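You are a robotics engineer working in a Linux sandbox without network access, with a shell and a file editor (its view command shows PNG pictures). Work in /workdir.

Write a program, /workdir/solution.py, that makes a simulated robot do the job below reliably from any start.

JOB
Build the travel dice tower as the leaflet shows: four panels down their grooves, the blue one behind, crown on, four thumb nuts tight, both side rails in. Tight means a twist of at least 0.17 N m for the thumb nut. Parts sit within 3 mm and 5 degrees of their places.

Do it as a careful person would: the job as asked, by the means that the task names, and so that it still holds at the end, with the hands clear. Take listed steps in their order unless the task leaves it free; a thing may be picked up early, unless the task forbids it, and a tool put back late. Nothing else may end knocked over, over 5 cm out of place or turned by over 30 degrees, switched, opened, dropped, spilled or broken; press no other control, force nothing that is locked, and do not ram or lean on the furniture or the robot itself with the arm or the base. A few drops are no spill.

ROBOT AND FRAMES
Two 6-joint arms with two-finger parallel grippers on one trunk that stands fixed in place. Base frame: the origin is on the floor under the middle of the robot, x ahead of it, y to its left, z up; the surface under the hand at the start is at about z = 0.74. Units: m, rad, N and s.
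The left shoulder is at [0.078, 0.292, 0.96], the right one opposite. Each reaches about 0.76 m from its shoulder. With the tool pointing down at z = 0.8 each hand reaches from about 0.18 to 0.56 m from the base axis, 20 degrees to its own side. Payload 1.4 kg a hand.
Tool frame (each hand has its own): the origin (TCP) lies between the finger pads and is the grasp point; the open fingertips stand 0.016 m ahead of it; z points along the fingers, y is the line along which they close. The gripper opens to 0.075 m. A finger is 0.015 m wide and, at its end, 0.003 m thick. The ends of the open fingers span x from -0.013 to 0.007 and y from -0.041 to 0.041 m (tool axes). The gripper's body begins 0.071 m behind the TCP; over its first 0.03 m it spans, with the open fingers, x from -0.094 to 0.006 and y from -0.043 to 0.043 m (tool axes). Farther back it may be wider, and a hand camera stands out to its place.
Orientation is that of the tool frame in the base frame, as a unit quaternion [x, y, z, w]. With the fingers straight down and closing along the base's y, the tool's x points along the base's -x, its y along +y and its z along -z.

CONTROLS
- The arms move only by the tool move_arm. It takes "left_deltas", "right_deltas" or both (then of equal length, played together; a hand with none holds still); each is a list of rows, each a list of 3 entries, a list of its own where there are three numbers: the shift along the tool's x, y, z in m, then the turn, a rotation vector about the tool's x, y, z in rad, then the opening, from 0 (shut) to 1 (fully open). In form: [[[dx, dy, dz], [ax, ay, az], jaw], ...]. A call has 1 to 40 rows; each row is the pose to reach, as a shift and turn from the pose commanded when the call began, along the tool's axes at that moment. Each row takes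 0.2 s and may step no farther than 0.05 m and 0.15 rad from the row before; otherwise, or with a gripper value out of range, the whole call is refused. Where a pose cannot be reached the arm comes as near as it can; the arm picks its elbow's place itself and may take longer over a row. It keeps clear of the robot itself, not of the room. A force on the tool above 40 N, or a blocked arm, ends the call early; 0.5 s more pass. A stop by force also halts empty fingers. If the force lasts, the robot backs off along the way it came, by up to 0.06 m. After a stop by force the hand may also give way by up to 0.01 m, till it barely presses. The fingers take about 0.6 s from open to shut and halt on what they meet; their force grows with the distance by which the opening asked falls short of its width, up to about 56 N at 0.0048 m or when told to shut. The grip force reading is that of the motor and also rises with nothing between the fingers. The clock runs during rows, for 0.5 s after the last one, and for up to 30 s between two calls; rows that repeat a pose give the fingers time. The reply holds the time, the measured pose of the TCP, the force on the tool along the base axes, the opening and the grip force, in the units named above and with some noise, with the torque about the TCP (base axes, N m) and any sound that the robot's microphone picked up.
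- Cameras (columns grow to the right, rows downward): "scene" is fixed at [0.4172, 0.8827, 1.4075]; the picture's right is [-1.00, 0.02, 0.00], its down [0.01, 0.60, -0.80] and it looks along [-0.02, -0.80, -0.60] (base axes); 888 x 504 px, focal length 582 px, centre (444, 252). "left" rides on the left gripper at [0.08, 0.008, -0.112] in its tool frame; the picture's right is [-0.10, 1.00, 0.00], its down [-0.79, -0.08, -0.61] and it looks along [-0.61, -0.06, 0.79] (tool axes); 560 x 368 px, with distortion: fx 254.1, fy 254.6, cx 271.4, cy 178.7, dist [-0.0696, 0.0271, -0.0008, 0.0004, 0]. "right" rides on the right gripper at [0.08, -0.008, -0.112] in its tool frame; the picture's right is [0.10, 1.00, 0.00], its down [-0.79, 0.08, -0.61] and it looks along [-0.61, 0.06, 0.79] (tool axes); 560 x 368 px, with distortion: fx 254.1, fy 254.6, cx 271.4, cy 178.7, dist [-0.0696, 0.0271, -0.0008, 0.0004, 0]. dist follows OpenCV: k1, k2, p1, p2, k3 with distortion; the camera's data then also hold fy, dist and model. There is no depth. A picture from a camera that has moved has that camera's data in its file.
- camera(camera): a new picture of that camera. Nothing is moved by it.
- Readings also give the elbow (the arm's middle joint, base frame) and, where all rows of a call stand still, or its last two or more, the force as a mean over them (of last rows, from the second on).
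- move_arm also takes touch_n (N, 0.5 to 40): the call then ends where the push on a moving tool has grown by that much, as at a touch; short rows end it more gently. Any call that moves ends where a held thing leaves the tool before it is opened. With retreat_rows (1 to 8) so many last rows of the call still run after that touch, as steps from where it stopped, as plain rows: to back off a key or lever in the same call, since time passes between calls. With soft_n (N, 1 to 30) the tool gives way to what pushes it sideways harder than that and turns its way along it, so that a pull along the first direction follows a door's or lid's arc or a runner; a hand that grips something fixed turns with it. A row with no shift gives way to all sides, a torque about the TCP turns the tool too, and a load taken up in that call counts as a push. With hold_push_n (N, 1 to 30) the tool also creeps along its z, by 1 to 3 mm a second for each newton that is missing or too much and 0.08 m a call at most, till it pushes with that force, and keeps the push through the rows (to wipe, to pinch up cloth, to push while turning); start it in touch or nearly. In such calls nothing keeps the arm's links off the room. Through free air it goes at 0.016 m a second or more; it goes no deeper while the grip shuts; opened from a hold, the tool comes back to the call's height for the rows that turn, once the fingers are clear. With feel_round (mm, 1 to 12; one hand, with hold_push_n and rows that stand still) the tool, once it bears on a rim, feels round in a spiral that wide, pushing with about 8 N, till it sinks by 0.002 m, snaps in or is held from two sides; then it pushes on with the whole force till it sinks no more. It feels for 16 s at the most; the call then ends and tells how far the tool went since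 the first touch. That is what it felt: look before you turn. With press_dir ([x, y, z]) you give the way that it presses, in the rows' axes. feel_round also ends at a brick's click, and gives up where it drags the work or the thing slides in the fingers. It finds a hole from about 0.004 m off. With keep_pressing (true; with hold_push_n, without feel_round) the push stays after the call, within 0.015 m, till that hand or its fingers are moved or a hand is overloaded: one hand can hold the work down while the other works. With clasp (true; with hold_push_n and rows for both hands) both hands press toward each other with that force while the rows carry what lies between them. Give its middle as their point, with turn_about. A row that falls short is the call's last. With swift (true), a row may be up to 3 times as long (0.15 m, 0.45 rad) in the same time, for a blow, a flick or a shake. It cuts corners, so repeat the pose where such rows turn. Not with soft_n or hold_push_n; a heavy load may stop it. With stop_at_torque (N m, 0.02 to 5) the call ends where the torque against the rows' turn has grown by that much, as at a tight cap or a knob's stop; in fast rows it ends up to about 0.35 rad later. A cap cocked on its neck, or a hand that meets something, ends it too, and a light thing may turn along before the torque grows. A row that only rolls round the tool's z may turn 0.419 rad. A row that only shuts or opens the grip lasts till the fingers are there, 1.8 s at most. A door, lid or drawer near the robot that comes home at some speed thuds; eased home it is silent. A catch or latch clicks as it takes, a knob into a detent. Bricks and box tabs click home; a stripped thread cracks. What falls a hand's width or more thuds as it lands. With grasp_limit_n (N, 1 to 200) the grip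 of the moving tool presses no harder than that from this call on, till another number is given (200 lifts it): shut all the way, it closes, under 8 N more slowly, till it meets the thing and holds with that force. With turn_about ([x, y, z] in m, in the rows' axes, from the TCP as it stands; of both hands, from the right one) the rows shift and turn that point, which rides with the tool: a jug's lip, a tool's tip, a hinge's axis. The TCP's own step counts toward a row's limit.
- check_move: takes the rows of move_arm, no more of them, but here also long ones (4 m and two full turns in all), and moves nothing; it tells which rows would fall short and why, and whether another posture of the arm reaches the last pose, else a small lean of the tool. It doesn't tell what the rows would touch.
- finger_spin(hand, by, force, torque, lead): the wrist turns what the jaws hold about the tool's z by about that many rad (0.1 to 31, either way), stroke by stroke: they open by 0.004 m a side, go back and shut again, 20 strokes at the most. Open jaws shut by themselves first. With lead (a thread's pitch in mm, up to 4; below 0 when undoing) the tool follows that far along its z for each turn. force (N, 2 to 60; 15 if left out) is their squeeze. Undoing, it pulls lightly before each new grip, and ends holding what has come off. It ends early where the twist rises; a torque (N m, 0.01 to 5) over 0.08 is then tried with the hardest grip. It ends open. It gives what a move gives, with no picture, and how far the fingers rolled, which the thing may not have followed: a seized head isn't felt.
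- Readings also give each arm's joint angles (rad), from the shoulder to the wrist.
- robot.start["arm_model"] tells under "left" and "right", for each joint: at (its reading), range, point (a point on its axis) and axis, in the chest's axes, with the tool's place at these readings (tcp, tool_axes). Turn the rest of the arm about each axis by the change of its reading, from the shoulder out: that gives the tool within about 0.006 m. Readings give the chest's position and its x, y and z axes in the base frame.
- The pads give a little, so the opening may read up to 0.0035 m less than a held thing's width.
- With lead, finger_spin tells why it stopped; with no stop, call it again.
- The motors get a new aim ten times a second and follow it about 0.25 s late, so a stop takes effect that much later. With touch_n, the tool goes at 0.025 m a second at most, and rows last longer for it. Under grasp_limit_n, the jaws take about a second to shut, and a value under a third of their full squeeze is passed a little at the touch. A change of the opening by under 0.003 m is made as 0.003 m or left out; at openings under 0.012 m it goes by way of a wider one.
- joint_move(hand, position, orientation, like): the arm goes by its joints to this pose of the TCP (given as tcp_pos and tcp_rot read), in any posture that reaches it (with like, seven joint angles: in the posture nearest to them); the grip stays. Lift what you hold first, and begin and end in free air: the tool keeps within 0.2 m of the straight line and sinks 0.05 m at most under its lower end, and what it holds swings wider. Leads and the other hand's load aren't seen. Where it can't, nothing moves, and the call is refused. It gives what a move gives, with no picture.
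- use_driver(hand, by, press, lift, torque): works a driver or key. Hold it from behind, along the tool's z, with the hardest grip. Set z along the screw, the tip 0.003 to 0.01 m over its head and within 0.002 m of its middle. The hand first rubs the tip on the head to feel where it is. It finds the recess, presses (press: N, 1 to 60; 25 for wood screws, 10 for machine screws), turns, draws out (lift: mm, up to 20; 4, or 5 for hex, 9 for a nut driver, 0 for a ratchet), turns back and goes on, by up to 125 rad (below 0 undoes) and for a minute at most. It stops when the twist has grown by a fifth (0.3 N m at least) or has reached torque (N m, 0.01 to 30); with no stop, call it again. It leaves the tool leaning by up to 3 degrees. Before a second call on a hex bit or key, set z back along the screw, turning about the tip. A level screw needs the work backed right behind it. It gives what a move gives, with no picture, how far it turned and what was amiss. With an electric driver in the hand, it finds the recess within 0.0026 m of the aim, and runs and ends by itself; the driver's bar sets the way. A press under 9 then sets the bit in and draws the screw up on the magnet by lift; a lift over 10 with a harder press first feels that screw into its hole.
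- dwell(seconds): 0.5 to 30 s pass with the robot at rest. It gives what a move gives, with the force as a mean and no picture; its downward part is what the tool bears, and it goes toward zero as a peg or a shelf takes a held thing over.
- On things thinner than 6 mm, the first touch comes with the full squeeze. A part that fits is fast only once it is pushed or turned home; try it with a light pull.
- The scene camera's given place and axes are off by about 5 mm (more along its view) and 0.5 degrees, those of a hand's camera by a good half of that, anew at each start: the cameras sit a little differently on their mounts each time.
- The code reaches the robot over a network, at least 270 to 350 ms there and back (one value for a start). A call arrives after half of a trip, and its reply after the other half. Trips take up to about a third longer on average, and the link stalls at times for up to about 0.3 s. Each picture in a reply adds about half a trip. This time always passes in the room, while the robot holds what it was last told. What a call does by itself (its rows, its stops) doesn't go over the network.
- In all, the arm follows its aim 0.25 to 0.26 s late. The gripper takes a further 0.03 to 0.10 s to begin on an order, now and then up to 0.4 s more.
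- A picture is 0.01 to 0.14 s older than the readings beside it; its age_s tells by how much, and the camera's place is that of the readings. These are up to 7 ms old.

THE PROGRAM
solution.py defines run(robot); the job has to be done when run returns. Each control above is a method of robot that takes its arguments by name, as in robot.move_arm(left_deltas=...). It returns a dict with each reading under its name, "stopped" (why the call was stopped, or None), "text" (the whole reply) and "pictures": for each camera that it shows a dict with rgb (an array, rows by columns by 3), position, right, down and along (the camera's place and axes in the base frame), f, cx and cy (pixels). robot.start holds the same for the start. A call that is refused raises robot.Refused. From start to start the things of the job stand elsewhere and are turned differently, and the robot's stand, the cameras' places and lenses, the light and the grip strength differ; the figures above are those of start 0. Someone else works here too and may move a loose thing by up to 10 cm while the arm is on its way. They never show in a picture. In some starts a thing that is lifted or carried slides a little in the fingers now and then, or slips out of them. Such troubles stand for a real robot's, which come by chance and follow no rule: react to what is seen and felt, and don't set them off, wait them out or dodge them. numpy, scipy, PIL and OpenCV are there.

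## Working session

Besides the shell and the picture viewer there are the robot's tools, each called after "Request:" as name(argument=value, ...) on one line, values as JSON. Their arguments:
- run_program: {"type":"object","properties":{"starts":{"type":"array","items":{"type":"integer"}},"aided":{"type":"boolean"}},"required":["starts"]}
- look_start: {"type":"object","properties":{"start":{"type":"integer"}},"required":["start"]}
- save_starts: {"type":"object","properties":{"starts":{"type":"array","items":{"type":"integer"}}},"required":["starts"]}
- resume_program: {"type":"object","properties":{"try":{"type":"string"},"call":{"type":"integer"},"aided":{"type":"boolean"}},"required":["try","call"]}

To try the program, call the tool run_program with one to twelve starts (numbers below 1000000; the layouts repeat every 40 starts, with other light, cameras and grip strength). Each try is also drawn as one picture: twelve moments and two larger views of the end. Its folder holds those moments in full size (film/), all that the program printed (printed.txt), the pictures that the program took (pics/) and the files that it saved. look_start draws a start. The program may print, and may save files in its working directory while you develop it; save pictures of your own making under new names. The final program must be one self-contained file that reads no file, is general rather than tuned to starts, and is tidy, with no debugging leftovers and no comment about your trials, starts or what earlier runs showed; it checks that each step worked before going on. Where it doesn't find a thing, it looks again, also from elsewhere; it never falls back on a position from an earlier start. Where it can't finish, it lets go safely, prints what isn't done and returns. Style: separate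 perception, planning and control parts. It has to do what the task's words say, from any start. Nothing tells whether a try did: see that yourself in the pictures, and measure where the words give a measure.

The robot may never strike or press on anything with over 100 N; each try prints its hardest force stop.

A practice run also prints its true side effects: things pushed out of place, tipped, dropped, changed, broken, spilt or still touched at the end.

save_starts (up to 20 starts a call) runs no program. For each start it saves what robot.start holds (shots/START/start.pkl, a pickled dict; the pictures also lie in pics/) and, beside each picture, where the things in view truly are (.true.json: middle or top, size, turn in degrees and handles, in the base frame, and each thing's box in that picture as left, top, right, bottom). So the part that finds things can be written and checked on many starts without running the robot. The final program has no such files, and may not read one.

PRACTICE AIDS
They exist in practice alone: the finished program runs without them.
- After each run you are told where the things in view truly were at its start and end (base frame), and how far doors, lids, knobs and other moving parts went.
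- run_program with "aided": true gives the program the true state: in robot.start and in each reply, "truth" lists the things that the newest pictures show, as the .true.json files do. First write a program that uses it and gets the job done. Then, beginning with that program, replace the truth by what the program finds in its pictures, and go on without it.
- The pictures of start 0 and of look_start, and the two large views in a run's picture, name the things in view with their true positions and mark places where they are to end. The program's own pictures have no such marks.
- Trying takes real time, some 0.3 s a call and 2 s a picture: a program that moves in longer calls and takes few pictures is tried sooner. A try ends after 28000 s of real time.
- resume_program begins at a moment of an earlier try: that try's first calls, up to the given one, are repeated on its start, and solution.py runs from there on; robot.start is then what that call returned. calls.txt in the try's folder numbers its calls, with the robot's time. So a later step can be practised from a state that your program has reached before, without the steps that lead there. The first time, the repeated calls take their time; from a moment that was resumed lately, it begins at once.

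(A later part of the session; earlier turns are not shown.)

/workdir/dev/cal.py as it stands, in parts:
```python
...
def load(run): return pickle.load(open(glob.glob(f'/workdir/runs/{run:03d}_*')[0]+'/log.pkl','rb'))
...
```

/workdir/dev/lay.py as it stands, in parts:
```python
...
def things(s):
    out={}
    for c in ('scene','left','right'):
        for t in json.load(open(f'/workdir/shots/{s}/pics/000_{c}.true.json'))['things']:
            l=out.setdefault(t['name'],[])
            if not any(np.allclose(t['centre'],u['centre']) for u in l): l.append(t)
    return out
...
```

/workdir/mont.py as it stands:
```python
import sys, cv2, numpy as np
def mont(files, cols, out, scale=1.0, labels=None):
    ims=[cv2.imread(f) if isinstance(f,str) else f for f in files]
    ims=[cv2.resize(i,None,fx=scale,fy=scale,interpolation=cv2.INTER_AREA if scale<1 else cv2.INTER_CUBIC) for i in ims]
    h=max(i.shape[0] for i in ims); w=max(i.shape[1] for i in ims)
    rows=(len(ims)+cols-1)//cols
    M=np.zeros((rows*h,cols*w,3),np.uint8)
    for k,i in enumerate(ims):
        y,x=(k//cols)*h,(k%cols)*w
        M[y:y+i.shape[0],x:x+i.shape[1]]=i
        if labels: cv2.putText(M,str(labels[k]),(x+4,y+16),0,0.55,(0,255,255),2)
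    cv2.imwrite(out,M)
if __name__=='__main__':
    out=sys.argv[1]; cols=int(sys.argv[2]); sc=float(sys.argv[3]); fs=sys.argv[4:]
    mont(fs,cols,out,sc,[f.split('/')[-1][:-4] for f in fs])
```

```bash
cd /workdir && cat src/40_vision.py
```

```text
# ======================================================================
# Perception
# ======================================================================

COLOURS = {  # from the logarithms of red, green and blue, with the fingers taken as grey
    'green': lambda r, g, b: ramp(g - r, 0.2, 0.4) * ramp(g - b, 0.0, 0.12),
    'blue': lambda r, g, b: ramp(b - r, 0.35, 0.65) * ramp(b - g, 0.12, 0.3),
    'red': lambda r, g, b: ramp(r - g, 0.6, 0.9) * ramp(b - g, -0.25, -0.1),
    'yellow': lambda r, g, b: ramp(g - b, 0.6, 0.9) * ramp(g - r, -0.45, -0.3),
    'brass': lambda r, g, b: ramp(g - b, 0.65, 0.95) * ramp(g - r, -0.6, -0.45),
    'wood': lambda r, g, b: ramp(r - b, 0.3, 0.55) * ramp(r - g, 0.1, 0.2),
}


class View:
    """A hand camera's picture, with its lens and the part of it that the gripper leaves free."""

    def __init__(self, hand, picture):
        self.hand, self.rgb = hand, np.asarray(picture['rgb'], np.float32) / 255
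        self.height, self.width = self.rgb.shape[:2]
        self.focal = np.array([picture['f'], picture.get('fy', picture['f'])], float)
        self.centre = np.array([picture['cx'], picture['cy']], float) - 0.5
        self.dist = np.array(picture.get('dist', np.zeros(5)), float)
        u, _, vt = np.linalg.svd(np.column_stack([picture['right'], picture['down'], picture['along']]))
        self.read_pose = pose(u @ vt, picture['position'])
        self.rgb *= 0.42 / max(float(np.median(self.rgb[:self.height // 2])), 0.02)
        self.tone = np.sqrt(self.rgb)
        self.free = np.ones((self.height, self.width), np.uint8)
        self.white = np.zeros(3, np.float32)
        self.cache = {}

    def mask_gripper(self, tool, opening):
        """Leaves out the gripper (tool: its pose in the camera) and takes its grey as white."""
        covered = np.zeros_like(self.free)
        for P in gripper_hulls(opening):
            uv = np.clip(self.project(apply(tool, P)), -2000, 2000)
            cv2.fillConvexPoly(covered, cv2.convexHull(np.rint(uv).astype(np.int32)), 1)
        self.free = 1 - cv2.dilate(covered, np.ones((5, 5), np.uint8))
        logs = np.log(self.rgb[cv2.erode(covered, np.ones((15, 15), np.uint8)) > 0] + 0.02)
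        self.white = np.median(logs - logs.mean(1, keepdims=True), 0)
        self.cache = {}

    def project(self, P):
        depth = np.maximum(P[..., 2], 1e-3)
        x, y = P[..., 0] / depth, P[..., 1] / depth
        k1, k2, p1, p2, k3 = self.dist
        r2 = np.minimum(x * x + y * y, 4.0)
        g = 1 + r2 * (k1 + r2 * (k2 + r2 * k3))
        return np.stack([x * g + 2 * p1 * x * y + p2 * (r2 + 2 * x * x),
                         y * g + p1 * (r2 + 2 * y * y) + 2 * p2 * x * y], -1) * self.focal + self.centre

    def sample(self, image, uv, layer=None):
        """The image's values at these pixels; 0 off the picture and on the gripper."""
        u, v = np.rint(uv[..., 0]), np.rint(uv[..., 1])
        inside = (u > 2) & (u < self.width - 3) & (v > 2) & (v < self.height - 3)
        u, v = np.where(inside, u, 0).astype(int), np.where(inside, v, 0).astype(int)
        return (image[v, u] if layer is None else image[layer, v, u]) * (inside & (self.free[v, u] > 0))

    def colour(self, name):
        if name not in self.cache:
            logs = np.log(cv2.GaussianBlur(self.rgb, (0, 0), 0.8) + 0.02) - self.white
            self.cache[name] = COLOURS[name](*cv2.split(logs))
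        return self.cache[name]

    def edge_layers(self, blur):
        """How much edge there is near each pixel, for each of twelve directions."""
        if 'edges' not in self.cache:
            tone = cv2.GaussianBlur(self.tone, (0, 0), 0.8)
            grey = tone.mean(2, keepdims=True)
            tone = np.concatenate([grey * 3 ** 0.5, 2 * (tone - grey)], 2)
            gx, gy = cv2.Sobel(tone, -1, 1, 0, scale=0.125), cv2.Sobel(tone, -1, 0, 1, scale=0.125)
            a, b = (gx * gx - gy * gy).sum(2), 2 * (gx * gy).sum(2)
            power, angle = np.hypot(a, b), np.arctan2(b, a)
            power = power / (power + 0.045 ** 2) * self.free
            self.cache['edges'] = [power * np.exp(3 * (np.cos(angle - k * math.pi / 6) - 1)) for k in range(12)]
        if blur not in self.cache:
            wide = int(4 * blur + 6) | 1
            self.cache[blur] = np.stack([cv2.GaussianBlur(e, (0, 0), blur) - cv2.blur(cv2.blur(e, (wide, wide)), (wide, wide))
                                         for e in self.cache['edges']]) * np.float32(1.5 + blur)
        return self.cache[blur]

    def nearest_edges(self, uv, normal, reach):
        """For each point: the offset (px) along its normal to the likeliest edge, and that edge's weight."""
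        s = np.arange(-2 * reach - 2, 2 * reach + 3) * 0.5
        along = np.column_stack([normal[:, 1], -normal[:, 0]])
        profile = 0
        for t in (-1.2, 0, 1.2):
            X = (uv[:, None] + s[:, None] * normal[:, None] + t * along[:, None]).astype(np.float32)
            profile = profile + cv2.remap(self.tone, X[..., 0], X[..., 1], cv2.INTER_CUBIC, borderMode=cv2.BORDER_REPLICATE) / 3
        step = profile[:, 2:] - profile[:, :-2]
        grey = step.mean(2, keepdims=True)
        m = np.sqrt(3 * grey[..., 0] ** 2 + 4 * ((step - grey) ** 2).sum(2))
        inner, s = m[:, 1:-1], s[2:-2]
        peak = (inner >= m[:, :-2]) & (inner > m[:, 2:]) & (inner > 0.02)
        rank = np.where(peak, np.sqrt(inner) * np.exp(-0.5 * (s / (0.6 * reach)) ** 2), 0)
        i, k = np.arange(len(uv)), rank.argmax(1)
        a, b, c = m[i, k], m[i, k + 1], m[i, k + 2]
        offset = s[k] + 0.25 * np.clip((a - c) / np.minimum(a - 2 * b + c, -1e-6), -1, 1)
        return offset, np.where(rank[i, k] > 0, np.minimum(b / 0.1, 1.0), 0)


class Fit:
    """Fits one shape to one view. Poses are the shape's in the camera; `others` may hide it."""

    def __init__(self, view, shape, others, rng):
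        self.view, self.shape, self.others, self.rng = view, shape, others, rng

    def unhidden(self, C, P):
        seen = ~self.shape.hides(inv(C)[:3, 3], P)
        seen[seen] = ~self.others.hides(np.zeros(3), apply(C, P[seen]))
        return seen

    def outline(self, C):
        """The visible edge points with their directions, pixels, normals and weights."""
        P, D = self.shape.edges(inv(C)[:3, 3])
        Pc = apply(C, P)
        uv = self.view.project(Pc)
        tangent = self.view.project(apply(C, P + self.shape.step * D)) - uv
        length = np.linalg.norm(tangent, axis=1)
        seen = (self.view.sample(self.view.free, uv) > 0) & (Pc[:, 2] > 0.02) & (length > 0.3)
        seen[seen] = self.unhidden(C, P[seen])
        normal = tangent[seen, ::-1] * (-1, 1) / length[seen, None]
        return P[seen], D[seen], uv[seen], normal, np.minimum(1, length[seen] / 2.5)

    def colour_scores(self, C, poses):
        score = np.zeros(len(poses))
        for colour, P, gain in self.shape.patches:
            P = P[self.unhidden(C, P)]
            if len(P):
                score += gain * self.view.sample(self.view.colour(colour), self.view.project(apply(poses, P))).mean(1)
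        return score

    def scores(self, C, poses, blur, count):
        """How well each pose explains the picture, going by what is visible at the pose C."""
        P, D = self.shape.edges(inv(C)[:3, 3])
        pick = self.rng.permutation(len(P))[:4 * count]
        pick = pick[self.unhidden(C, P[pick])][:count]
        if len(pick) < 8:
            return np.zeros(len(poses))
        uv = self.view.project(apply(poses, P[pick]))
        tangent = self.view.project(apply(poses, P[pick] + MM * D[pick])) - uv
        layer = np.rint(np.arctan2(tangent[..., 0], -tangent[..., 1]) * 12 / math.pi).astype(int) % 12
        weight = np.linalg.norm(tangent, axis=2)
        edges = (self.view.sample(self.view.edge_layers(blur), uv, layer) * weight).sum(1) / (weight.sum(1) + 1e-9)
        return edges + self.colour_scores(C, poses)

    def search(self, C, cov, blurs, count=200):
        """A cross-entropy search round the pose C, whose twist has this covariance."""
        mean, spread, stiff = np.zeros(6), cov, np.linalg.inv(cov)
        centre = pose(None, self.shape.middle)
        to_centre = adjoint(inv(centre))

        def posed(x):
            return C @ centre @ twist(to_centre @ x) @ inv(centre)
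        for blur in blurs:
            X = mean + self.rng.standard_normal((count, 6)) @ np.linalg.cholesky(spread).T
            score = self.scores(posed(mean), np.array([posed(x) for x in X]), blur, 200) - 0.002 * (X @ stiff * X).sum(1)
            best = X[np.argsort(-score)[:count // 10]]
            spread = 0.7 * (best - mean).T @ (best - mean) / len(best) + 0.15 * spread
            mean = best[:len(best) // 2].mean(0)
        return posed(mean)

    def refine(self, C, expected, cov, reaches=(3, 2, 2)):
        """Robust least squares on the edges, from C and held loosely to the expected pose."""
        stiff = 0.1 * np.linalg.inv(cov)
        for reach in reaches:
            P, _, uv, normal, share = self.outline(C)
            if len(P) < 12:
                return None
            offset, weight = self.view.nearest_edges(uv, normal, reach)
            Pc = apply(C, P)
            G = np.column_stack([((self.view.project(Pc + 1e-5 * C[:3, k]) - uv) * normal).sum(1) for k in range(3)]) / 1e-5
            J, x, home = np.hstack([G, np.cross(P, G)]), np.zeros(6), untwist(inv(C) @ expected)
            for _ in range(6):
                W = share * weight / (1 + ((offset - J @ x) / (0.2 * reach + 0.1)) ** 2) ** 2
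                H = J.T @ (J * W[:, None])
                x = np.linalg.solve(H + stiff, J.T @ (W * offset) + stiff @ home)
            C = C @ twist(x)
        rest = offset - J @ x
        matched = share * (np.abs(rest) < 0.7) * ramp(weight, 0.15, 0.4)
        return Sighting(C, H, J.T @ (W * rest), matched.sum() / share.sum(), share.sum(), self.colour_share(C))

    def colour_share(self, C):
        """How much of the shape's own colour shows where it should (1 if that is not in view)."""
        values = []
        for colour, P, gain in self.shape.patches:
            uv = self.view.project(apply(C, P[self.unhidden(C, P)]))
            if gain > 0:
                values += list(self.view.sample(self.view.colour(colour), uv[self.view.sample(self.view.free, uv) > 0]))
        return float(np.mean(values)) if len(values) > 2 else 1.0

    def best(self, C, cov, tries=2):
        """The best fit near an expected pose."""
        corners = self.shape.corners[apply(C, self.shape.corners)[:, 2] > 0.03]
        if not len(corners):
            return None
        uv = self.view.project(apply(C, corners))
        moves = [self.view.project(apply(C @ twist(0.01 * x), corners)) - uv for x in np.linalg.cholesky(cov).T]
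        doubt = 100 * np.median(np.linalg.norm(moves, axis=(0, 2)))
        blurs = [b for b in (6, 6, 4, 4, 2.5, 2.5, 1.5, 1.5) if b < max(2.6, 0.8 * doubt)]
        starts = [C] + [self.search(C, 1.5 * cov, blurs) for _ in range(tries if doubt > 1.0 else 0)]
        found = [s for s in (self.refine(start, C, cov) for start in starts) if s]
        return max(found, key=Sighting.merit, default=None)


class Sighting:
    """A fitted pose with the edges' information about it and how well the shape matched."""

    def __init__(self, C, information, gradient, matched, size, colour):
        self.C, self.information, self.gradient = C, information, gradient
        self.matched, self.size, self.colour = matched, size, colour

    def merit(self):
        return self.matched * self.size / (self.size + 10) * (0.5 + 0.5 * self.colour)
```

```bash
cd /workdir && cat src/50_world.py; cat dev/off.py; cat dev/t4.py; cat dev/t5.py
```

```text
def sd6(sideways, up, tilt, yaw):
    """Standard deviations of a pose: two in mm, two in degrees."""
    return np.array([sideways * MM, sideways * MM, up * MM] + [math.radians(a) for a in (tilt, tilt, yaw)])


class Thing:
    """A part of the scene. T is its pose in its parent: another thing, a hand or (None) the room."""

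    def __init__(self, shape, block, period, opaque):
        self.shape, self.block, self.period, self.opaque = shape, block, period, opaque
        self.parent, self.T = None, None


class World:
    """A Kalman filter over the poses of all things and over what the arms' readings get wrong."""

    PLAY = np.array([2.5, 2.0, 2.0, 2.5, 3.0, 4.0]) * 1e-3
    ARM_DOUBT = {'base': sd6(5, 5, 0.8, 0.2), 'zero': np.full(6, 0.03), 'play': PLAY, 'sag': np.array([1e-3, 4e-3]),
                 'tool': sd6(0.7, 0.7, 0.15, 0.15), 'mount': np.r_[2 * MM, 2 * MM, 4 * MM, np.full(3, 0.005)]}
    MODEL_DOUBT = np.diag(sd6(0.15, 0.15, 0.06, 0.06) ** 2)

    def __init__(self, start):
        self.rng = np.random.default_rng(0)
        self.x, self.P, self.blocks, self.things = np.zeros(0), np.zeros((0, 0)), {}, {}
        self.q, self.mount, self.opening = {}, {}, {}
        for hand in SIDE:
            for name, sd in self.ARM_DOUBT.items():
                self.blocks[hand, name] = self._grow(sd)
            self.x[self.blocks[hand, 'sag']] = 0.5e-3, 10e-3
            self.q[hand] = np.delete(start['arm_model'][hand]['at'], 2)
            self.mount[hand] = inv(links(hand, self.q[hand])[6]) @ View(hand, start['pictures'][hand]).read_pose
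            self.opening[hand] = start[hand + '_grip_width']
        self.fingers = finger_shape()
        kinds = [('frame', frame_shape(), 360), ('stand', stand_shape(), 360), ('tray', tray_shape(), 180),
                 ('crown', crown_shape(), 90)]
        kinds += [(name, panel_shape(name), 360 if name in PANEL_RAMP else 180) for name in PANELS]
        kinds += [(name, nut_shape(), 0) for name in NUTS] + [(name, rail_shape(), 180) for name in RAILS]
        for name, shape, period in kinds:
            self.things[name] = Thing(shape, self._grow(np.ones(6)), math.radians(period), name != 'clear')

    def _grow(self, sd):
        n = len(self.x)
        self.x = np.r_[self.x, np.zeros(len(sd))]
        self.P = np.pad(self.P, (0, len(sd)))
        self.P[n:, n:] = np.diag(sd ** 2)
        return slice(n, len(self.x))

    # -- the arms

    def _value(self, hand, name):
        return self.x[self.blocks[hand, name]]

    def _arm(self, hand, q):
        """The true tool pose at these readings, and its derivative by the state."""
        torque = gravity_torques(hand, q)
        sag = np.column_stack([torque * (np.arange(6) < 3), torque * (np.arange(6) >= 3)])
        base = shoulder(hand) @ twist(self._value(hand, 'base'))
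        chain = links(hand, q + self._value(hand, 'zero') + self._value(hand, 'play') + sag @ self._value(hand, 'sag'), base)
        axes = np.array(joint_axes(hand, chain))
        screws = np.hstack([np.cross([T[:3, 3] for T in chain[:6]], axes), axes]).T
        T = chain[6] @ twist(self._value(hand, 'tool'))
        J = np.zeros((6, len(self.x)))
        for name, block in [('base', adjoint(base)), ('zero', screws), ('play', screws), ('sag', screws @ sag), ('tool', adjoint(T))]:
            J[:, self.blocks[hand, name]] = block
        return T, J

    def camera_in_tool(self, hand):
        return self.mount[hand] @ twist(self._value(hand, 'mount'))

    def true_pose(self, hand, read):
        return self._arm(hand, solve_joints(hand, read)[0])[0]

    def read_pose(self, hand, true):
        """What the readings will show when the tool truly has this pose."""
        read = true
        for _ in range(4):
            read = true @ inv(self.true_pose(hand, read)) @ read
        return read

    def note_joints(self, hand, q):
        """New readings. The play in the joints is forgotten as the arm moves."""
        way = np.linalg.norm(q - self.q[hand])
        keep = math.exp(-way / 0.6 - 0.1 * min(way / 0.02, 1))
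        block = self.blocks[hand, 'play']
        self.x[block] *= keep
        self.P[block] *= keep
        self.P[:, block] *= keep
        self.P[block, block] += np.diag(self.PLAY ** 2) * (1 - keep ** 2)
        self.q[hand] = q

    # -- the things

    def locate(self, name):
        """The pose of a thing or tool in the room, and its derivative (a twist of the room) by the state."""
        if name is None:
            return np.eye(4), np.zeros((6, len(self.x)))
        if name in SIDE:
            return self._arm(name, self.q[name])
        thing = self.things[name]
        T, J = self.locate(thing.parent)
        T = T @ thing.T
        J[:, thing.block] = adjoint(T)
        return T, J

    def pose(self, name):
        return self.locate(name)[0]

    def relative(self, name, to):
        return inv(self.pose(to)) @ self.pose(name)

    def known(self):
        return [name for name, thing in self.things.items() if thing.T is not None]

    def root(self, name):
        """The hand that carries a thing, else None."""
        while name in self.things:
            name = self.things[name].parent
        return name

    def put(self, name, parent, T, sd):
        """Starts a thing anew at a pose in its parent."""
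        thing = self.things[name]
        thing.parent, thing.T = parent, T
        self.P[thing.block], self.P[:, thing.block] = 0, 0
        self.loosen(name, sd)

    def loosen(self, name, sd):
        thing = self.things[name]
        about = adjoint(pose(None, thing.shape.middle))
        self.P[thing.block, thing.block] += about @ np.diag(sd ** 2) @ about.T

    def solid(self, names, frame=None):
        """These things as one solid, in the room or in another frame."""
        into = np.eye(4) if frame is None else inv(frame)
        return Solid(b for name in names for b in self.things[name].shape.placed(into @ self.pose(name)))

    # -- pictures

    def view(self, hand, picture):
        view = View(hand, picture)
        self.note_joints(hand, solve_joints(hand, view.read_pose @ inv(self.mount[hand]))[0])
        view.mask_gripper(inv(self.camera_in_tool(hand)), self.opening[hand])
        return view

    def camera(self, hand):
        T, J = self.locate(hand)
        T = T @ self.camera_in_tool(hand)
        J[:, self.blocks[hand, 'mount']] = adjoint(T)
        return T, J

    def expect(self, hand, name):
        """A thing's pose in a hand's camera, its derivative by the state and its covariance."""
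        (camera, J_camera), (T, J) = self.camera(hand), self.locate(name)
        J = adjoint(inv(T)) @ (J - J_camera)
        return inv(camera) @ T, J, J @ self.P @ J.T + self.MODEL_DOUBT

    def fitter(self, view, name, shape=None, but=()):
        hiding = [n for n in self.known() if n != name and n not in but and self.things[n].opaque]
        return Fit(view, shape or self.things[name].shape, self.solid(hiding, self.camera(view.hand)[0]), self.rng)

    def sight(self, view, name, extra=None, tries=2):
        """Looks for a thing near where it is expected; `extra` widens the search."""
        C, _, cov = self.expect(view.hand, name)
        if extra is not None:
            about = adjoint(pose(None, self.things[name].shape.middle))
            cov = cov + about @ np.diag(extra ** 2) @ about.T
        return self.fitter(view, name).best(C, cov, tries)

    def _innovation(self, hand, name, sighting):
        C, J, _ = self.expect(hand, name)
        H = sighting.information
        scale = np.linalg.inv(np.eye(6) + H @ self.MODEL_DOUBT)
        pull = scale @ (H @ untwist(inv(C) @ sighting.C) + sighting.gradient)
        return J, scale @ H, pull

    def surprise(self, hand, name, sighting):
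        """How far a sighting lies from what was expected (chi square)."""
        J, H, pull = self._innovation(hand, name, sighting)
        gain = np.linalg.solve(np.eye(6) + H @ J @ self.P @ J.T, pull)
        return float(gain @ np.linalg.lstsq(H, pull, rcond=1e-9)[0])

    def accept(self, hand, name, sighting):
        J, H, pull = self._innovation(hand, name, sighting)
        PJ = self.P @ J.T
        K = PJ @ np.linalg.inv(np.eye(6) + H @ J @ PJ)
        self.x += K @ pull
        self.P -= K @ H @ PJ.T
        self.P = (self.P + self.P.T) / 2
        for name in self.known():
            thing = self.things[name]
            thing.T = thing.T @ twist(self.x[thing.block])
            self.x[thing.block] = 0

    def learn_mount(self, hand, picture):
        """Finds the camera's true place on the hand from the open fingers in its picture."""
        view = View(hand, picture)
        C, block = inv(self.camera_in_tool(hand)), self.blocks[hand, 'mount']
        J = np.zeros((6, len(self.x)))
        J[:, block] = -adjoint(inv(C))
        seen = Fit(view, self.fingers, Solid([]), self.rng).best(C, J @ self.P @ J.T + 4 * self.MODEL_DOUBT, tries=3)
        if seen is None or seen.matched < 0.7:
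            return False
        H = 0.5 * seen.information
        PJ = self.P @ J.T
        K = PJ @ np.linalg.inv(np.eye(6) + H @ J @ PJ)
        self.x += K @ (H @ untwist(inv(C) @ seen.C) + 0.5 * seen.gradient)
        self.P -= K @ H @ PJ.T
        return True

    def scan(self, view, name, centre, reach, height, shape=None, but=(), keep=4):
        """Sightings of a thing that stands upright at that height, anywhere within reach of a point."""
        fit = self.fitter(view, name, shape, but)
        shape, period = fit.shape, self.things[name].period
        camera, J_camera = self.camera(view.hand)
        step = np.clip(shape.radius / 8, 5 * MM, 14 * MM)
        yaws = np.linspace(0, period, max(1, int(period * shape.radius / step / 1.3)), endpoint=False)
        offsets = np.arange(-reach, reach + 1e-9, step)
        spots = lattice(centre[0] + offsets, centre[1] + offsets, [height])
        spots = spots[view.sample(view.free, view.project(apply(inv(camera), spots + (0, 0, shape.middle[2])))) > 0]
        if not len(spots):
            return []
        blur = 2.5 if step < 9 * MM else 4
        ranked = []
        for yaw in yaws:
            poses = inv(camera) @ flat(*spots.T, yaw)
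            typical = inv(camera) @ flat(*spots.mean(0), yaw)
            score = Fit(view, shape, Solid([]), self.rng).scores(typical, poses, blur, 70)
            ranked += [(score[i], *spots[i], yaw) for i in np.argsort(-score)[:12]]
        picked = []
        for _, x, y, z, yaw in sorted(ranked, reverse=True):
            if len(picked) < keep and all(math.hypot(x - p[0], y - p[1]) > 2.5 * step or abs(wrap(yaw - p[3], period or 1)) > 0.35
                                          for p in picked):
                picked.append((x, y, z, yaw))
        found = []
        for place in picked:
            T = flat(*place)
            J = adjoint(inv(T)) @ J_camera
            cov = J @ self.P @ J.T + np.diag(sd6(0.7 * step / MM, 0.5, 0.2, math.degrees(0.7 * step / shape.radius)) ** 2)
            found.append(fit.best(inv(camera) @ T, cov))
        return sorted((s for s in found if s), key=Sighting.merit, reverse=True)

    def adopt(self, hand, name, sighting, height):
        """Takes a sighting of a thing that stands upright at that height as its first."""
        T = self.camera(hand)[0] @ sighting.C
        self.put(name, None, flat(T[0, 3], T[1, 3], height, yaw_of(T)), sd6(30, 0.3, 0.1, 10))
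        self.accept(hand, name, sighting)
# offline helpers: exec this file
import glob as _g, sys, pickle, time, os
for _f in sorted(_g.glob('/workdir/src/*.py')): exec(compile(open(_f).read(),_f,'exec'))
sys.path.insert(0,'/workdir')
from mont import mont
np.set_printoptions(precision=3,suppress=True,linewidth=190)
def draw(view, items, sc=2, crop=None, gamma=0.7):
    im=(255*np.clip(view.rgb[:,:,::-1]*1.1,0,1)**gamma).astype(np.uint8)
    im[(cv2.dilate(view.free,np.ones((3,3),np.uint8))-view.free)>0]=(255,200,0)
    im=cv2.resize(im,None,fx=sc,fy=sc,interpolation=cv2.INTER_CUBIC)
    for uv,col in items:
        for u,v in (uv+0.5)*sc-0.5:
            if abs(u)<9999 and abs(v)<9999: cv2.circle(im,(int(round(u*16)),int(round(v*16))),11,col,-1,cv2.LINE_AA,4)
    if crop: im=im[crop[1]*sc:crop[3]*sc,crop[0]*sc:crop[2]*sc]
    return np.ascontiguousarray(im[::-1,::-1])
def marks(w,view,name,C=None,shape=None):
    f=w.fitter(view,name,shape); P,D,uv,n,sh=f.outline(w.expect(view.hand,name)[0] if C is None else C)
    if not len(P): return []
    off,wt=view.nearest_edges(uv,n,2); g=(abs(off)<0.7)&(wt>0)
    return [(uv[g],(0,255,0)),(uv[~g],(0,0,255))]
def overlay(w,view,names=None,**kw): return draw(view,[m for n in (names or w.known()) for m in marks(w,view,n)],**kw)
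def start_of(s): return pickle.load(open(f'/workdir/shots/{s}/start.pkl','rb'))
exec(open('/workdir/dev/off.py').read()); from lay import things
TN={'frame':'tower frame','stand':'panel stand','tray':'fittings tray'}
ims=[]
for s in (2,3,7,9,12,17,25,28,33,35,39,15):
    st=start_of(s); L=pickle.load(open(f'/workdir/runs/008_start{s}/log.pkl','rb')); tr=things(s)
    w=World(st); t0=time.time()
    print(s,[w.learn_mount(h,st['pictures'][h]) for h in SIDE],time.time()-t0)
    for i,name,c in((0,'stand',(.41,.3)),(2,'frame',(.43,.03)),(3,'tray',(.45,-.28)),(5,'frame',(.43,.03))):
        t0=time.time(); v=w.view(L[i]['cam'],L[i]['pic']); shape=stand_shape(PANELS[:3]) if name=='stand' else None
        F=w.scan(v,name,c,0.2,TABLE,shape); t=tr[TN[name]][0]; out=[]
        for f in F:
            T=w.camera(v.hand)[0]@f.C; out.append('[%.2f m%.2f n%d c%.2f d%.0f a%.0f]'%(f.merit(),f.matched,f.size,f.colour,1000*np.linalg.norm(T[:2,3]-t['centre'][:2]),np.degrees(wrap(yaw_of(T)-np.radians(t['yaw']),w.things[name].period))))
        print('  ',name,'%.1fs'%(time.time()-t0),*out)
        ims.append(draw(v,marks(w,v,name,F[0].C,shape) if F else [],1,(0,0,560,280)))
mont(ims[:24],4,'/workdir/v/m.png',0.85)
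exec(open('/workdir/dev/off.py').read()); from lay import things
TN={'frame':'tower frame','stand':'panel stand','tray':'fittings tray','crown':'square crown','rail':'side rail','nut':'thumb nut'}
ims=[]; COL={}
def col(w,v,name,key,P,shape=None):
    f=w.fitter(v,name,shape); C=w.expect(v.hand,name)[0]; P=np.asarray(P,float)*MM; P=P[f.unhidden(C,P)]
    uv=v.project(apply(C,P)); uv=uv[v.sample(v.free,uv)>0]
    logs=np.log(cv2.GaussianBlur(v.rgb,(0,0),.8)+.02)-v.white
    l=logs[np.rint(uv[:,1]).astype(int),np.rint(uv[:,0]).astype(int)]
    if len(l): COL.setdefault(key,[]).append(np.c_[l[:,0]-l[:,1],l[:,1]-l[:,2],l[:,0]-l[:,2],l[:,1]])
for s in (2,3,7,9,12,17,25,28,33,35,39,15):
    st=start_of(s); L=pickle.load(open(f'/workdir/runs/008_start{s}/log.pkl','rb')); tr=things(s)
    w=World(st); [w.learn_mount(h,st['pictures'][h]) for h in SIDE]; print(s)
    for i,name,c in((0,'stand',(.41,.3)),(2,'frame',(.43,.03)),(3,'tray',(.45,-.28))):
        v=w.view(L[i]['cam'],L[i]['pic']); shape=stand_shape(PANELS[:3]) if name=='stand' else None
        F=w.scan(v,name,c,0.2,TABLE,shape)
        if F[0].merit()<.55: continue
        w.adopt(v.hand,name,F[0],TABLE)
        if name=='stand':
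            for p in PANELS: w.put(p,'stand',IN_STAND[p],sd6(.5,.2,.5,.3))
            for p in PANELS[:3]: col(w,v,p,p,panel_faces(p))
            col(w,v,name,'stand',lattice(span(-100,100,8),[-75,10],[26.5]))
        if name=='frame': col(w,v,name,'felt',lattice(span(5,98,6),span(-31,31,5),[21.5])); col(w,v,name,'base',lattice(span(5,98,6),[-60,60],[18.5]))
    v=w.view('right',L[3]['pic']); c=w.pose('tray')[:2,3]
    for name in ('crown',)+RAILS+NUTS:
        t0=time.time(); k=name.split()[0]
        if name in('crown','rail 1','nut 1'): F=w.scan(v,name,c,0.16,TABLE+.006,keep={'crown':3,'rail':8,'nut':6}[k]); out=[]
        else: continue
        n=0;got=[]
        for f in F:
            T=w.camera(v.hand)[0]@f.C; out.append('[%.2f m%.2f n%d c%.2f d%.0f]'%(f.merit(),f.matched,f.size,f.colour,min(1000*np.linalg.norm(T[:2,3]-t['centre'][:2]) for t in tr[TN[k]])))
            names={'crown':('crown',),'rail':RAILS,'nut':NUTS}[k]
            if n<len(names) and f.merit()>.5 and all(np.linalg.norm(T[:2,3]-g)>.02 for g in got): w.adopt('right',names[n],f,TABLE+.006); n+=1; got.append(T[:2,3])
        print('  ',name,'%.1fs'%(time.time()-t0),*out)
    t=np.arange(8)*np.pi/4
    for n in w.known():
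        if 'nut' in n: col(w,v,n,'nut',np.c_[8*np.cos(t),8*np.sin(t),15.5+0*t])
        if 'rail' in n: col(w,v,n,'rail',lattice(span(-40,40,6),[-5.5,5.5],[15]))
        if n=='crown': col(w,v,n,'crown',lattice(span(-35,35,6),[-45,45],[12.5]))
    col(w,v,'tray','tray',lattice(span(-120,120,9),[-88,88],[6.5])); col(w,v,'tray','table',lattice(span(-120,120,9),[-125,125],[.5]))
    ims.append(overlay(w,v,[n for n in w.known() if n not in PANELS+('stand','frame','tray')],sc=2,crop=(130,0,450,220)))
for k,a in COL.items():
    m=np.array([np.median(x,0) for x in a]); a=np.vstack(a); print(k,'r-g,g-b,r-b,g  5%',np.percentile(a,5,0),'50',np.median(a,0),'95',np.percentile(a,95,0),'| med range',m.min(0)[:3],m.max(0)[:3])
mont(ims,3,'/workdir/v/m.png',0.9)
```

```bash
cd /workdir && cat dev/mot.py dev/lg.py dev/lay.py mont.py sh.py; python dev/lay.py | head -50; ls runs/005_start11 runs/005_start11/pics | head -80
```

```text
def reading_pose(r, hand):
    return pose(Rotation.from_quat(r[hand + '_tcp_rot']).as_matrix(), r[hand + '_tcp_pos'])
class Rig:
    def __init__(s, robot):
        s.robot = robot; s.r = robot.start
        s.cmd = {h: reading_pose(s.r, h) for h in SIDE}
        s.jaw = {h: 1.0 for h in SIDE}
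    def at(s, h): return reading_pose(s.r, h)
    def rows(s, h, Ts, jaws=None):
        out = []
        for i, T in enumerate(Ts):
            D = inv(s.cmd[h]) @ T
            out.append([D[:3, 3].tolist(), rotvec(D[:3, :3]).tolist(), float(s.jaw[h] if jaws is None else jaws[i])])
        return out
    def play(s, h, Ts, jaws=None, **kw):
        for k in range(0, len(Ts), 40):
            part = Ts[k:k + 40]
            s.r = s.robot.move_arm(**{h + '_deltas': s.rows(h, part, None if jaws is None else jaws[k:k + 40])}, **kw)
            s.cmd[h] = part[-1]
            if jaws is not None: s.jaw[h] = jaws[k:k + 40][-1]
            if s.r['stopped']:
                s.cmd[h] = s.at(h)
                print('STOP', s.r['stopped']); break
        return s.r
    def line(s, h, T, step=0.03, turn=0.12, A=None):
        A = s.cmd[h] if A is None else A
        v = rotvec(A[:3, :3].T @ T[:3, :3]); d = T[:3, 3] - A[:3, 3]
        n = max(1, int(np.ceil(max(np.linalg.norm(d) / step, np.linalg.norm(v) / turn))))
        return [pose(A[:3, :3] @ rot(v * k / n), A[:3, 3] + d * k / n) for k in range(1, n + 1)]
    def jline(s, h, T, step=0.035, turn=0.12):
        qa, qb = ik(h, s.cmd[h])[0], ik(h, T)[0]
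        for n in range(1, 200):
            Ts = [fk(h, qa + (qb - qa) * k / n) for k in range(n + 1)]
            if all(np.linalg.norm(a[:3, 3] - b[:3, 3]) < step and np.linalg.norm(rotvec(a[:3, :3].T @ b[:3, :3])) < turn for a, b in zip(Ts, Ts[1:])):
                return Ts[1:]
    def go(s, h, T, **kw): return s.play(h, s.line(h, T), **kw)
    def jgo(s, h, T, **kw): return s.play(h, s.jline(h, T), **kw)
    def err(s, h):
        D = inv(s.cmd[h]) @ s.at(h)
        return np.round((s.at(h) - s.cmd[h])[:3, 3] * 1000, 1), np.round(np.degrees(s.cmd[h][:3, :3] @ rotvec(D[:3, :3])), 2)
import os, pickle, time
LOG=[]
def snap(g, cam, tag=''):
    r = g.robot.camera(camera=cam)
    LOG.append(dict(cam=cam, tag=tag, pic=r['pictures'][cam], r={k:v for k,v in g.r.items() if k!='pictures'}, truth=r.get('truth'), cmd=dict(g.cmd)))
def dump(): pickle.dump(LOG, open('log.pkl','wb'))
import json,pickle,numpy as np
def things(s):
    out={}
    for c in ('scene','left','right'):
        for t in json.load(open(f'/workdir/shots/{s}/pics/000_{c}.true.json'))['things']:
            l=out.setdefault(t['name'],[])
            if not any(np.allclose(t['centre'],u['centre']) for u in l): l.append(t)
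    return out
if __name__=='__main__':
  for s in range(40):
    t=things(s); f=lambda n:'(%.2f %5.2f %4d)'%(*t[n][0]['centre'][:2],t[n][0]['yaw']) if n in t else '-'
    print(s,'stand',f('panel stand'),'frame',f('tower frame'),'tray',f('fittings tray'),'crown',f('square crown'),'nuts',' '.join('%.2f,%.2f'%tuple(n['centre'][:2]) for n in t['thumb nut']))
import sys, cv2, numpy as np
def mont(files, cols, out, scale=1.0, labels=None):
    ims=[cv2.imread(f) if isinstance(f,str) else f for f in files]
    ims=[cv2.resize(i,None,fx=scale,fy=scale,interpolation=cv2.INTER_AREA if scale<1 else cv2.INTER_CUBIC) for i in ims]
    h=max(i.shape[0] for i in ims); w=max(i.shape[1] for i in ims)
    rows=(len(ims)+cols-1)//cols
    M=np.zeros((rows*h,cols*w,3),np.uint8)
    for k,i in enumerate(ims):
        y,x=(k//cols)*h,(k%cols)*w
        M[y:y+i.shape[0],x:x+i.shape[1]]=i
        if labels: cv2.putText(M,str(labels[k]),(x+4,y+16),0,0.55,(0,255,255),2)
    cv2.imwrite(out,M)
if __name__=='__main__':
    out=sys.argv[1]; cols=int(sys.argv[2]); sc=float(sys.argv[3]); fs=sys.argv[4:]
    mont(fs,cols,out,sc,[f.split('/')[-1][:-4] for f in fs])
import sys,pickle,cv2,numpy as np
from mont import mont
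# usage: sh.py run cols scale idx... [crop=x0,y0,x1,y1] [flip] [gamma]
run=sys.argv[1]; cols=int(sys.argv[2]); sc=float(sys.argv[3])
import glob
run=glob.glob(f'runs/{int(run):03d}_*')[0]
L=pickle.load(open(run+'/log.pkl','rb'))
idx=[int(a) for a in sys.argv[4:] if a.lstrip('-').isdigit()]
crop=[list(map(int,a[5:].split(','))) for a in sys.argv if a.startswith('crop=')]
ims=[]
for i in idx:
    im=L[i]['pic']['rgb'][:,:,::-1]
    if crop: x0,y0,x1,y1=crop[0]; im=im[y0:y1,x0:x1]
    if 'flip' in sys.argv: im=im[::-1,::-1]
    if 'gamma' in sys.argv: im=(255*(im/255.)**0.6).astype(np.uint8)
    ims.append(np.ascontiguousarray(im))
mont(ims,cols,'v/m.png',sc,[f"{i} {L[i]['tag']}" for i in idx])
0 stand (0.43  0.40  -92) frame (0.44  0.12  -27) tray (0.46 -0.17  -95) crown (0.49 -0.12  -95) nuts 0.53,-0.23 0.52,-0.28 0.46,-0.22 0.47,-0.29
1 stand (0.35  0.28  -99) frame (0.41 -0.02 -175) tray (0.39 -0.28  -89) crown (0.41 -0.23  -89) nuts 0.46,-0.33 0.46,-0.38 0.40,-0.33 0.39,-0.40
2 stand (0.49  0.20  -90) frame (0.46 -0.09    4) tray (0.51 -0.38  -92) crown (0.53 -0.32  -92) nuts 0.57,-0.42 0.57,-0.48 0.51,-0.42 0.51,-0.48
3 stand (0.47  0.36 -117) frame (0.51  0.08 -169) tray (0.51 -0.22  -82) crown (0.52 -0.17  -82) nuts 0.57,-0.26 0.58,-0.32 0.52,-0.27 0.52,-0.33
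4 stand (0.48  0.35 -101) frame (0.49  0.09   11) tray (0.48 -0.22  -82) crown (0.50 -0.16  -82) nuts 0.55,-0.26 0.56,-0.31 0.49,-0.27 0.51,-0.33
5 stand (0.47  0.24  -96) frame (0.52 -0.03 -162) tray (0.50 -0.33  -84) crown (0.52 -0.28  -84) nuts 0.58,-0.36 0.57,-0.43 0.51,-0.38 0.51,-0.44
6 stand (0.36  0.31  -99) frame (0.39  0.03 -114) tray (0.40 -0.28  -92) crown (0.43 -0.22  -92) nuts 0.47,-0.33 0.47,-0.39 0.41,-0.32 0.40,-0.38
7 stand (0.34  0.35  -90) frame (0.32  0.08   65) tray (0.35 -0.23  -90) crown (0.37 -0.17  -90) nuts 0.40,-0.26 0.41,-0.33 0.36,-0.27 0.36,-0.32
8 stand (0.44  0.25  -90) frame (0.45 -0.02 -117) tray (0.46 -0.32  -90) crown (0.48 -0.27  -90) nuts 0.51,-0.39 0.51,-0.44 0.46,-0.37 0.46,-0.43
9 stand (0.47  0.40  -89) frame (0.46  0.16   14) tray (0.49 -0.18  -96) crown (0.52 -0.13  -96) nuts 0.55,-0.23 0.55,-0.28 0.49,-0.22 0.49,-0.28
10 stand (0.39  0.40  -90) frame (0.38  0.12   21) tray (0.42 -0.17  -91) crown (0.44 -0.12  -91) nuts 0.48,-0.22 0.48,-0.28 0.41,-0.23 0.42,-0.28
11 stand (0.32  0.24  -91) frame (0.33 -0.03 -159) tray (0.34 -0.31  -85) crown (0.36 -0.26  -85) nuts 0.41,-0.35 0.41,-0.41 0.35,-0.36 0.36,-0.42
12 stand (0.40  0.26 -101) frame (0.45 -0.02  -89) tray (0.43 -0.33  -88) crown (0.45 -0.27  -88) nuts 0.49,-0.37 0.50,-0.43 0.44,-0.37 0.44,-0.43
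13 stand (0.46  0.34  -78) frame (0.45  0.09   21) tray (0.50 -0.23  -90) crown (0.52 -0.17  -90) nuts 0.56,-0.27 0.56,-0.33 0.51,-0.28 0.50,-0.33
14 stand (0.38  0.34  -78) frame (0.40  0.08  -28) tray (0.42 -0.23  -91) crown (0.44 -0.17  -91) nuts 0.48,-0.27 0.49,-0.32 0.42,-0.29 0.42,-0.33
15 stand (0.44  0.21  -94) frame (0.52 -0.09   -6) tray (0.49 -0.37  -90) crown (0.51 -0.32  -90) nuts 0.55,-0.42 0.55,-0.47 0.49,-0.43 0.49,-0.47
16 stand (0.39  0.25  -90) frame (0.35 -0.02   49) tray (0.41 -0.31  -88) crown (0.43 -0.26  -88) nuts 0.46,-0.38 0.47,-0.41 0.41,-0.36 0.42,-0.42
17 stand (0.46  0.40  -94) frame (0.53  0.12  -92) tray (0.52 -0.18  -93) crown (0.54 -0.13  -93) nuts 0.57,-0.23 0.57,-0.28 0.52,-0.23 0.51,-0.28
18 stand (0.37  0.23  -83) frame (0.38 -0.04 -141) tray (0.40 -0.33  -90) crown (0.42 -0.27  -90) nuts 0.46,-0.37 0.46,-0.43 0.40,-0.37 0.41,-0.45
19 stand (0.33  0.34  -93) frame (0.35  0.06  158) tray (0.36 -0.22  -84) crown (0.38 -0.17  -84) nuts 0.42,-0.26 0.43,-0.32 0.37,-0.27 0.37,-0.32
20 stand (0.37  0.29  -95) frame (0.36 -0.01  164) tray (0.41 -0.28  -87) crown (0.43 -0.23  -87) nuts 0.48,-0.33 0.48,-0.38 0.42,-0.33 0.40,-0.39
21 stand (0.43  0.33  -78) frame (0.39  0.06  -17) tray (0.46 -0.23  -78) crown (0.47 -0.17  -78) nuts 0.52,-0.26 0.54,-0.31 0.47,-0.27 0.48,-0.33
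22 stand (0.39  0.34  -85) frame (0.34  0.07  -44) tray (0.39 -0.23  -92) crown (0.42 -0.18  -92) nuts 0.46,-0.26 0.45,-0.33 0.40,-0.28 0.39,-0.33
23 stand (0.42  0.25  -91) frame (0.43 -0.01  148) tray (0.45 -0.32  -88) crown (0.48 -0.28  -87) nuts 0.52,-0.37 0.52,-0.42 0.46,-0.37 0.46,-0.43
24 stand (0.39  0.35  -90) frame (0.37  0.08  -72) tray (0.39 -0.23  -94) crown (0.42 -0.17  -94) nuts 0.45,-0.28 0.44,-0.33 0.40,-0.26 0.39,-0.33
25 stand (0.29  0.29  -89) frame (0.32  0.03  165) tray (0.35 -0.27 -106) crown (0.39 -0.23 -106) nuts 0.40,-0.34 0.38,-0.39 0.34,-0.32 0.33,-0.37
26 stand (0.43  0.20  -89) frame (0.44 -0.05 -163) tray (0.45 -0.37  -86) crown (0.47 -0.31  -86) nuts 0.51,-0.41 0.52,-0.47 0.46,-0.41 0.47,-0.47
27 stand (0.40  0.35  -89) frame (0.48  0.08  -76) tray (0.46 -0.21  -88) crown (0.48 -0.16  -88) nuts 0.52,-0.26 0.54,-0.32 0.46,-0.26 0.46,-0.32
28 stand (0.39  0.25  -90) frame (0.41 -0.02  104) tray (0.38 -0.33  -84) crown (0.40 -0.28  -84) nuts 0.45,-0.37 0.46,-0.43 0.40,-0.39 0.40,-0.43
29 stand (0.44  0.35  -90) frame (0.41  0.07  129) tray (0.46 -0.22  -91) crown (0.48 -0.17  -91) nuts 0.52,-0.27 0.53,-0.31 0.46,-0.27 0.46,-0.33
30 stand (0.37  0.40  -92) frame (0.33  0.12  -75) tray (0.41 -0.18  -84) crown (0.43 -0.13  -84) nuts 0.48,-0.22 0.48,-0.28 0.42,-0.21 0.43,-0.28
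31 stand (0.35  0.31  -92) frame (0.34  0.04   96) tray (0.39 -0.26  -90) crown (0.42 -0.20   76) nuts 0.45,-0.31 0.45,-0.36 0.39,-0.31 0.39,-0.36
32 stand (0.47  0.31  -90) frame (0.46  0.04  135) tray (0.51 -0.26  -95) crown (0.54 -0.21  -95) nuts 0.57,-0.31 0.56,-0.37 0.51,-0.31 0.50,-0.36
33 stand (0.49  0.34  -84) frame (0.54  0.06   31) tray (0.54 -0.23  -91) crown (0.55 -0.16  -91) nuts 0.60,-0.28 0.60,-0.33 0.53,-0.26 0.55,-0.35
34 stand (0.48  0.33  -82) frame (0.47  0.05 -172) tray (0.50 -0.23  -86) crown (0.52 -0.18  -86) nuts 0.56,-0.28 0.57,-0.35 0.51,-0.28 0.51,-0.34
35 stand (0.48  0.18  -84) frame (0.51 -0.09  -78) tray (0.50 -0.38  -90) crown (0.52 -0.32  -90) nuts 0.56,-0.42 0.56,-0.48 0.50,-0.42 0.50,-0.48
36 stand (0.48  0.28  -82) frame (0.52  0.03 -174) tray (0.50 -0.28  -89) crown (0.52 -0.23  -89) nuts 0.56,-0.32 0.56,-0.38 0.50,-0.33 0.49,-0.40
37 stand (0.34  0.29  -85) frame (0.41 -0.02  -11) tray (0.40 -0.28  -93) crown (0.42 -0.23  -93) nuts 0.45,-0.33 0.45,-0.39 0.40,-0.33 0.39,-0.38
38 stand (0.43  0.25  -91) frame (0.38 -0.02  -66) tray (0.44 -0.33  -93) crown (0.46 -0.28  -93) nuts 0.51,-0.37 0.50,-0.44 0.45,-0.36 0.43,-0.43
39 stand (0.44  0.39  -79) frame (0.39  0.18  180) tray (0.43 -0.18  -91) crown (0.45 -0.12  -91) nuts 0.51,-0.23 0.49,-0.28 0.43,-0.22 0.43,-0.28
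runs/005_start11:
calls.txt
film
film.png
log.pkl
pics
printed.txt
solution.py

runs/005_start11/pics:
000_left.json
000_left.png
000_right.json
000_right.png
000_scene.json
000_scene.png
003_right.json
003_right.png
007_right.json
007_right.png
010_right.json
010_right.png
014_right.json
014_right.png
017_right.json
017_right.png
021_right.json
021_right.png
024_right.json
024_right.png
028_right.json
028_right.png
032_right.json
032_right.png
035_right.json
035_right.png
039_right.json
039_right.png
043_right.json
043_right.png
048_left.json
048_left.png
052_left.json
052_left.png
056_left.json
056_left.png
059_left.json
059_left.png
063_left.json
063_left.png
067_left.json
067_left.png
070_left.json
070_left.png
074_left.json
074_left.png
077_left.json
077_left.png
081_left.json
081_left.png
085_left.json
085_left.png
089_left.json
089_left.png
093_left.json
093_left.png
```

View /workdir/start0/pics/000_scene.png

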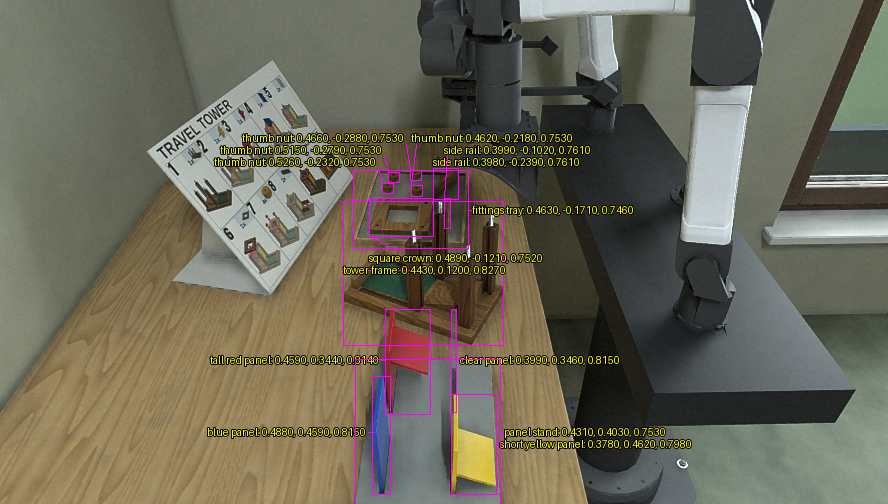

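```bash
cd /workdir && python sh.py 5 4 0.7 0 1 2 3 4 5 6 7 8 9 10 11 flip gamma
```

```text
(no output)
```

View /workdir/v/m.png

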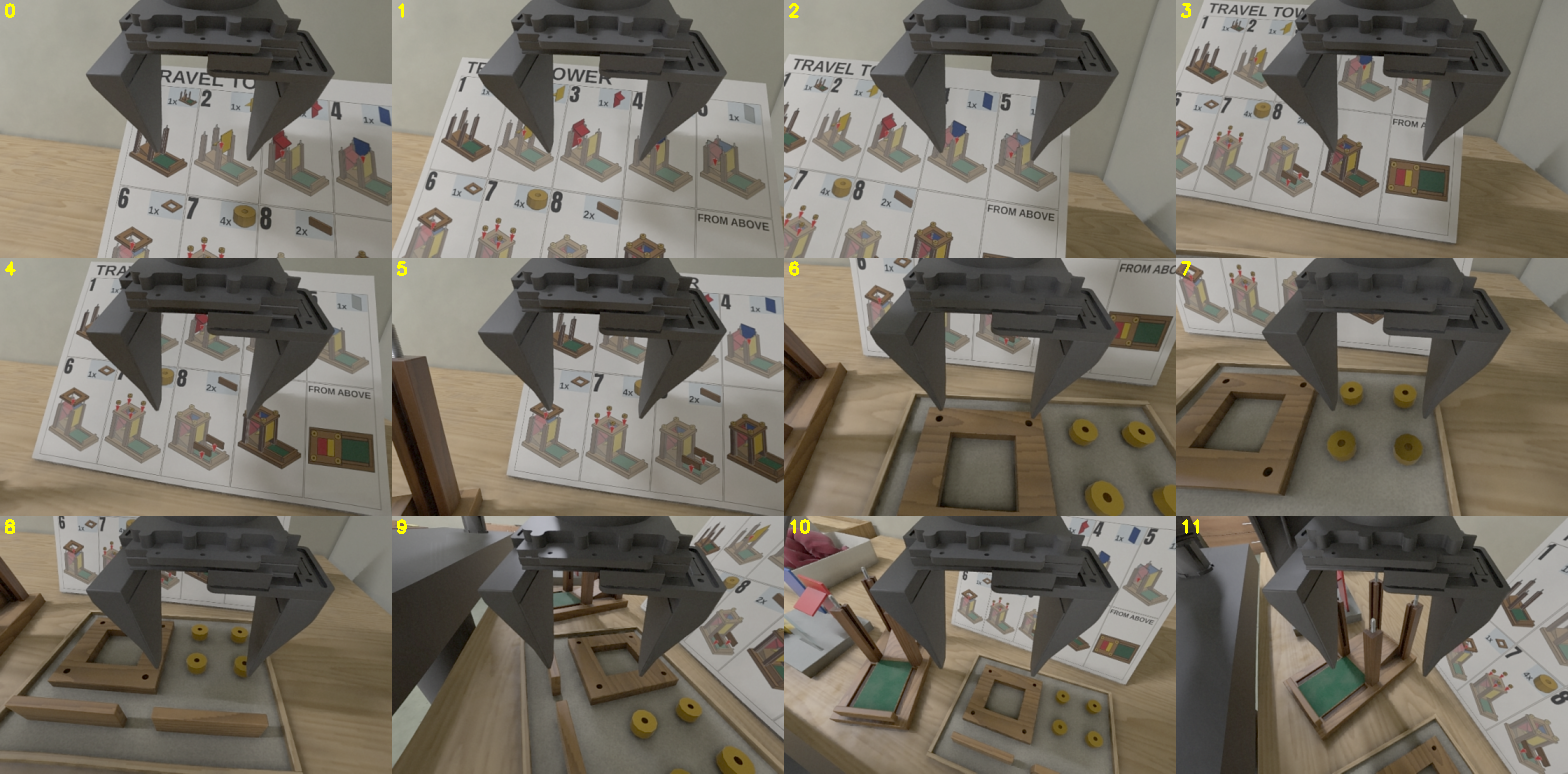

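```bash
cd /workdir && cat > dev/t6.py <<'E'
exec(open('/workdir/dev/off.py').read())
L=pickle.load(open('/workdir/runs/005_start11/log.pkl','rb'))
ims=[]
for i,(x,y) in ((6,(425,250)),(6,(495,250)),(8,(285,165)),(8,(340,165)),(9,(420,275)),(9,(355,295))):
    im=L[i]['pic']['rgb'][::-1,::-1,::-1]
    c=im[y-35:y+35,x-35:x+35]; ims.append(cv2.resize((255*np.clip(c/255.*1.6,0,1)**.7).astype(np.uint8),None,fx=6,fy=6,interpolation=cv2.INTER_CUBIC))
mont(ims,3,'v/m.png')
from lay import things
print(things(11)['thumb nut'][0], things(11)['side rail'][0], things(11)['square crown'][0])
E
cd dev && sed -i "s#'v/m.png'#'/workdir/v/m.png'#" t6.py && python t6.py
```

```text
{'name': 'thumb nut', 'centre': [0.409, -0.355, 0.753], 'size': [0.024, 0.024, 0.015], 'yaw': -85.0, 'tilt': 0, 'foot_top_z': [0.746, 0.761], 'box': [566, 211, 578, 223]} {'name': 'side rail', 'centre': [0.28, -0.383, 0.761], 'size': [0.096, 0.01, 0.03], 'yaw': -85.0, 'tilt': 0, 'foot_top_z': [0.746, 0.776], 'box': [580, 256, 629, 276]} {'name': 'square crown', 'centre': [0.361, -0.26, 0.752], 'size': [0.118, 0.118, 0.012], 'yaw': -85.0, 'tilt': 0, 'foot_top_z': [0.746, 0.758], 'box': [502, 213, 572, 273]}
```

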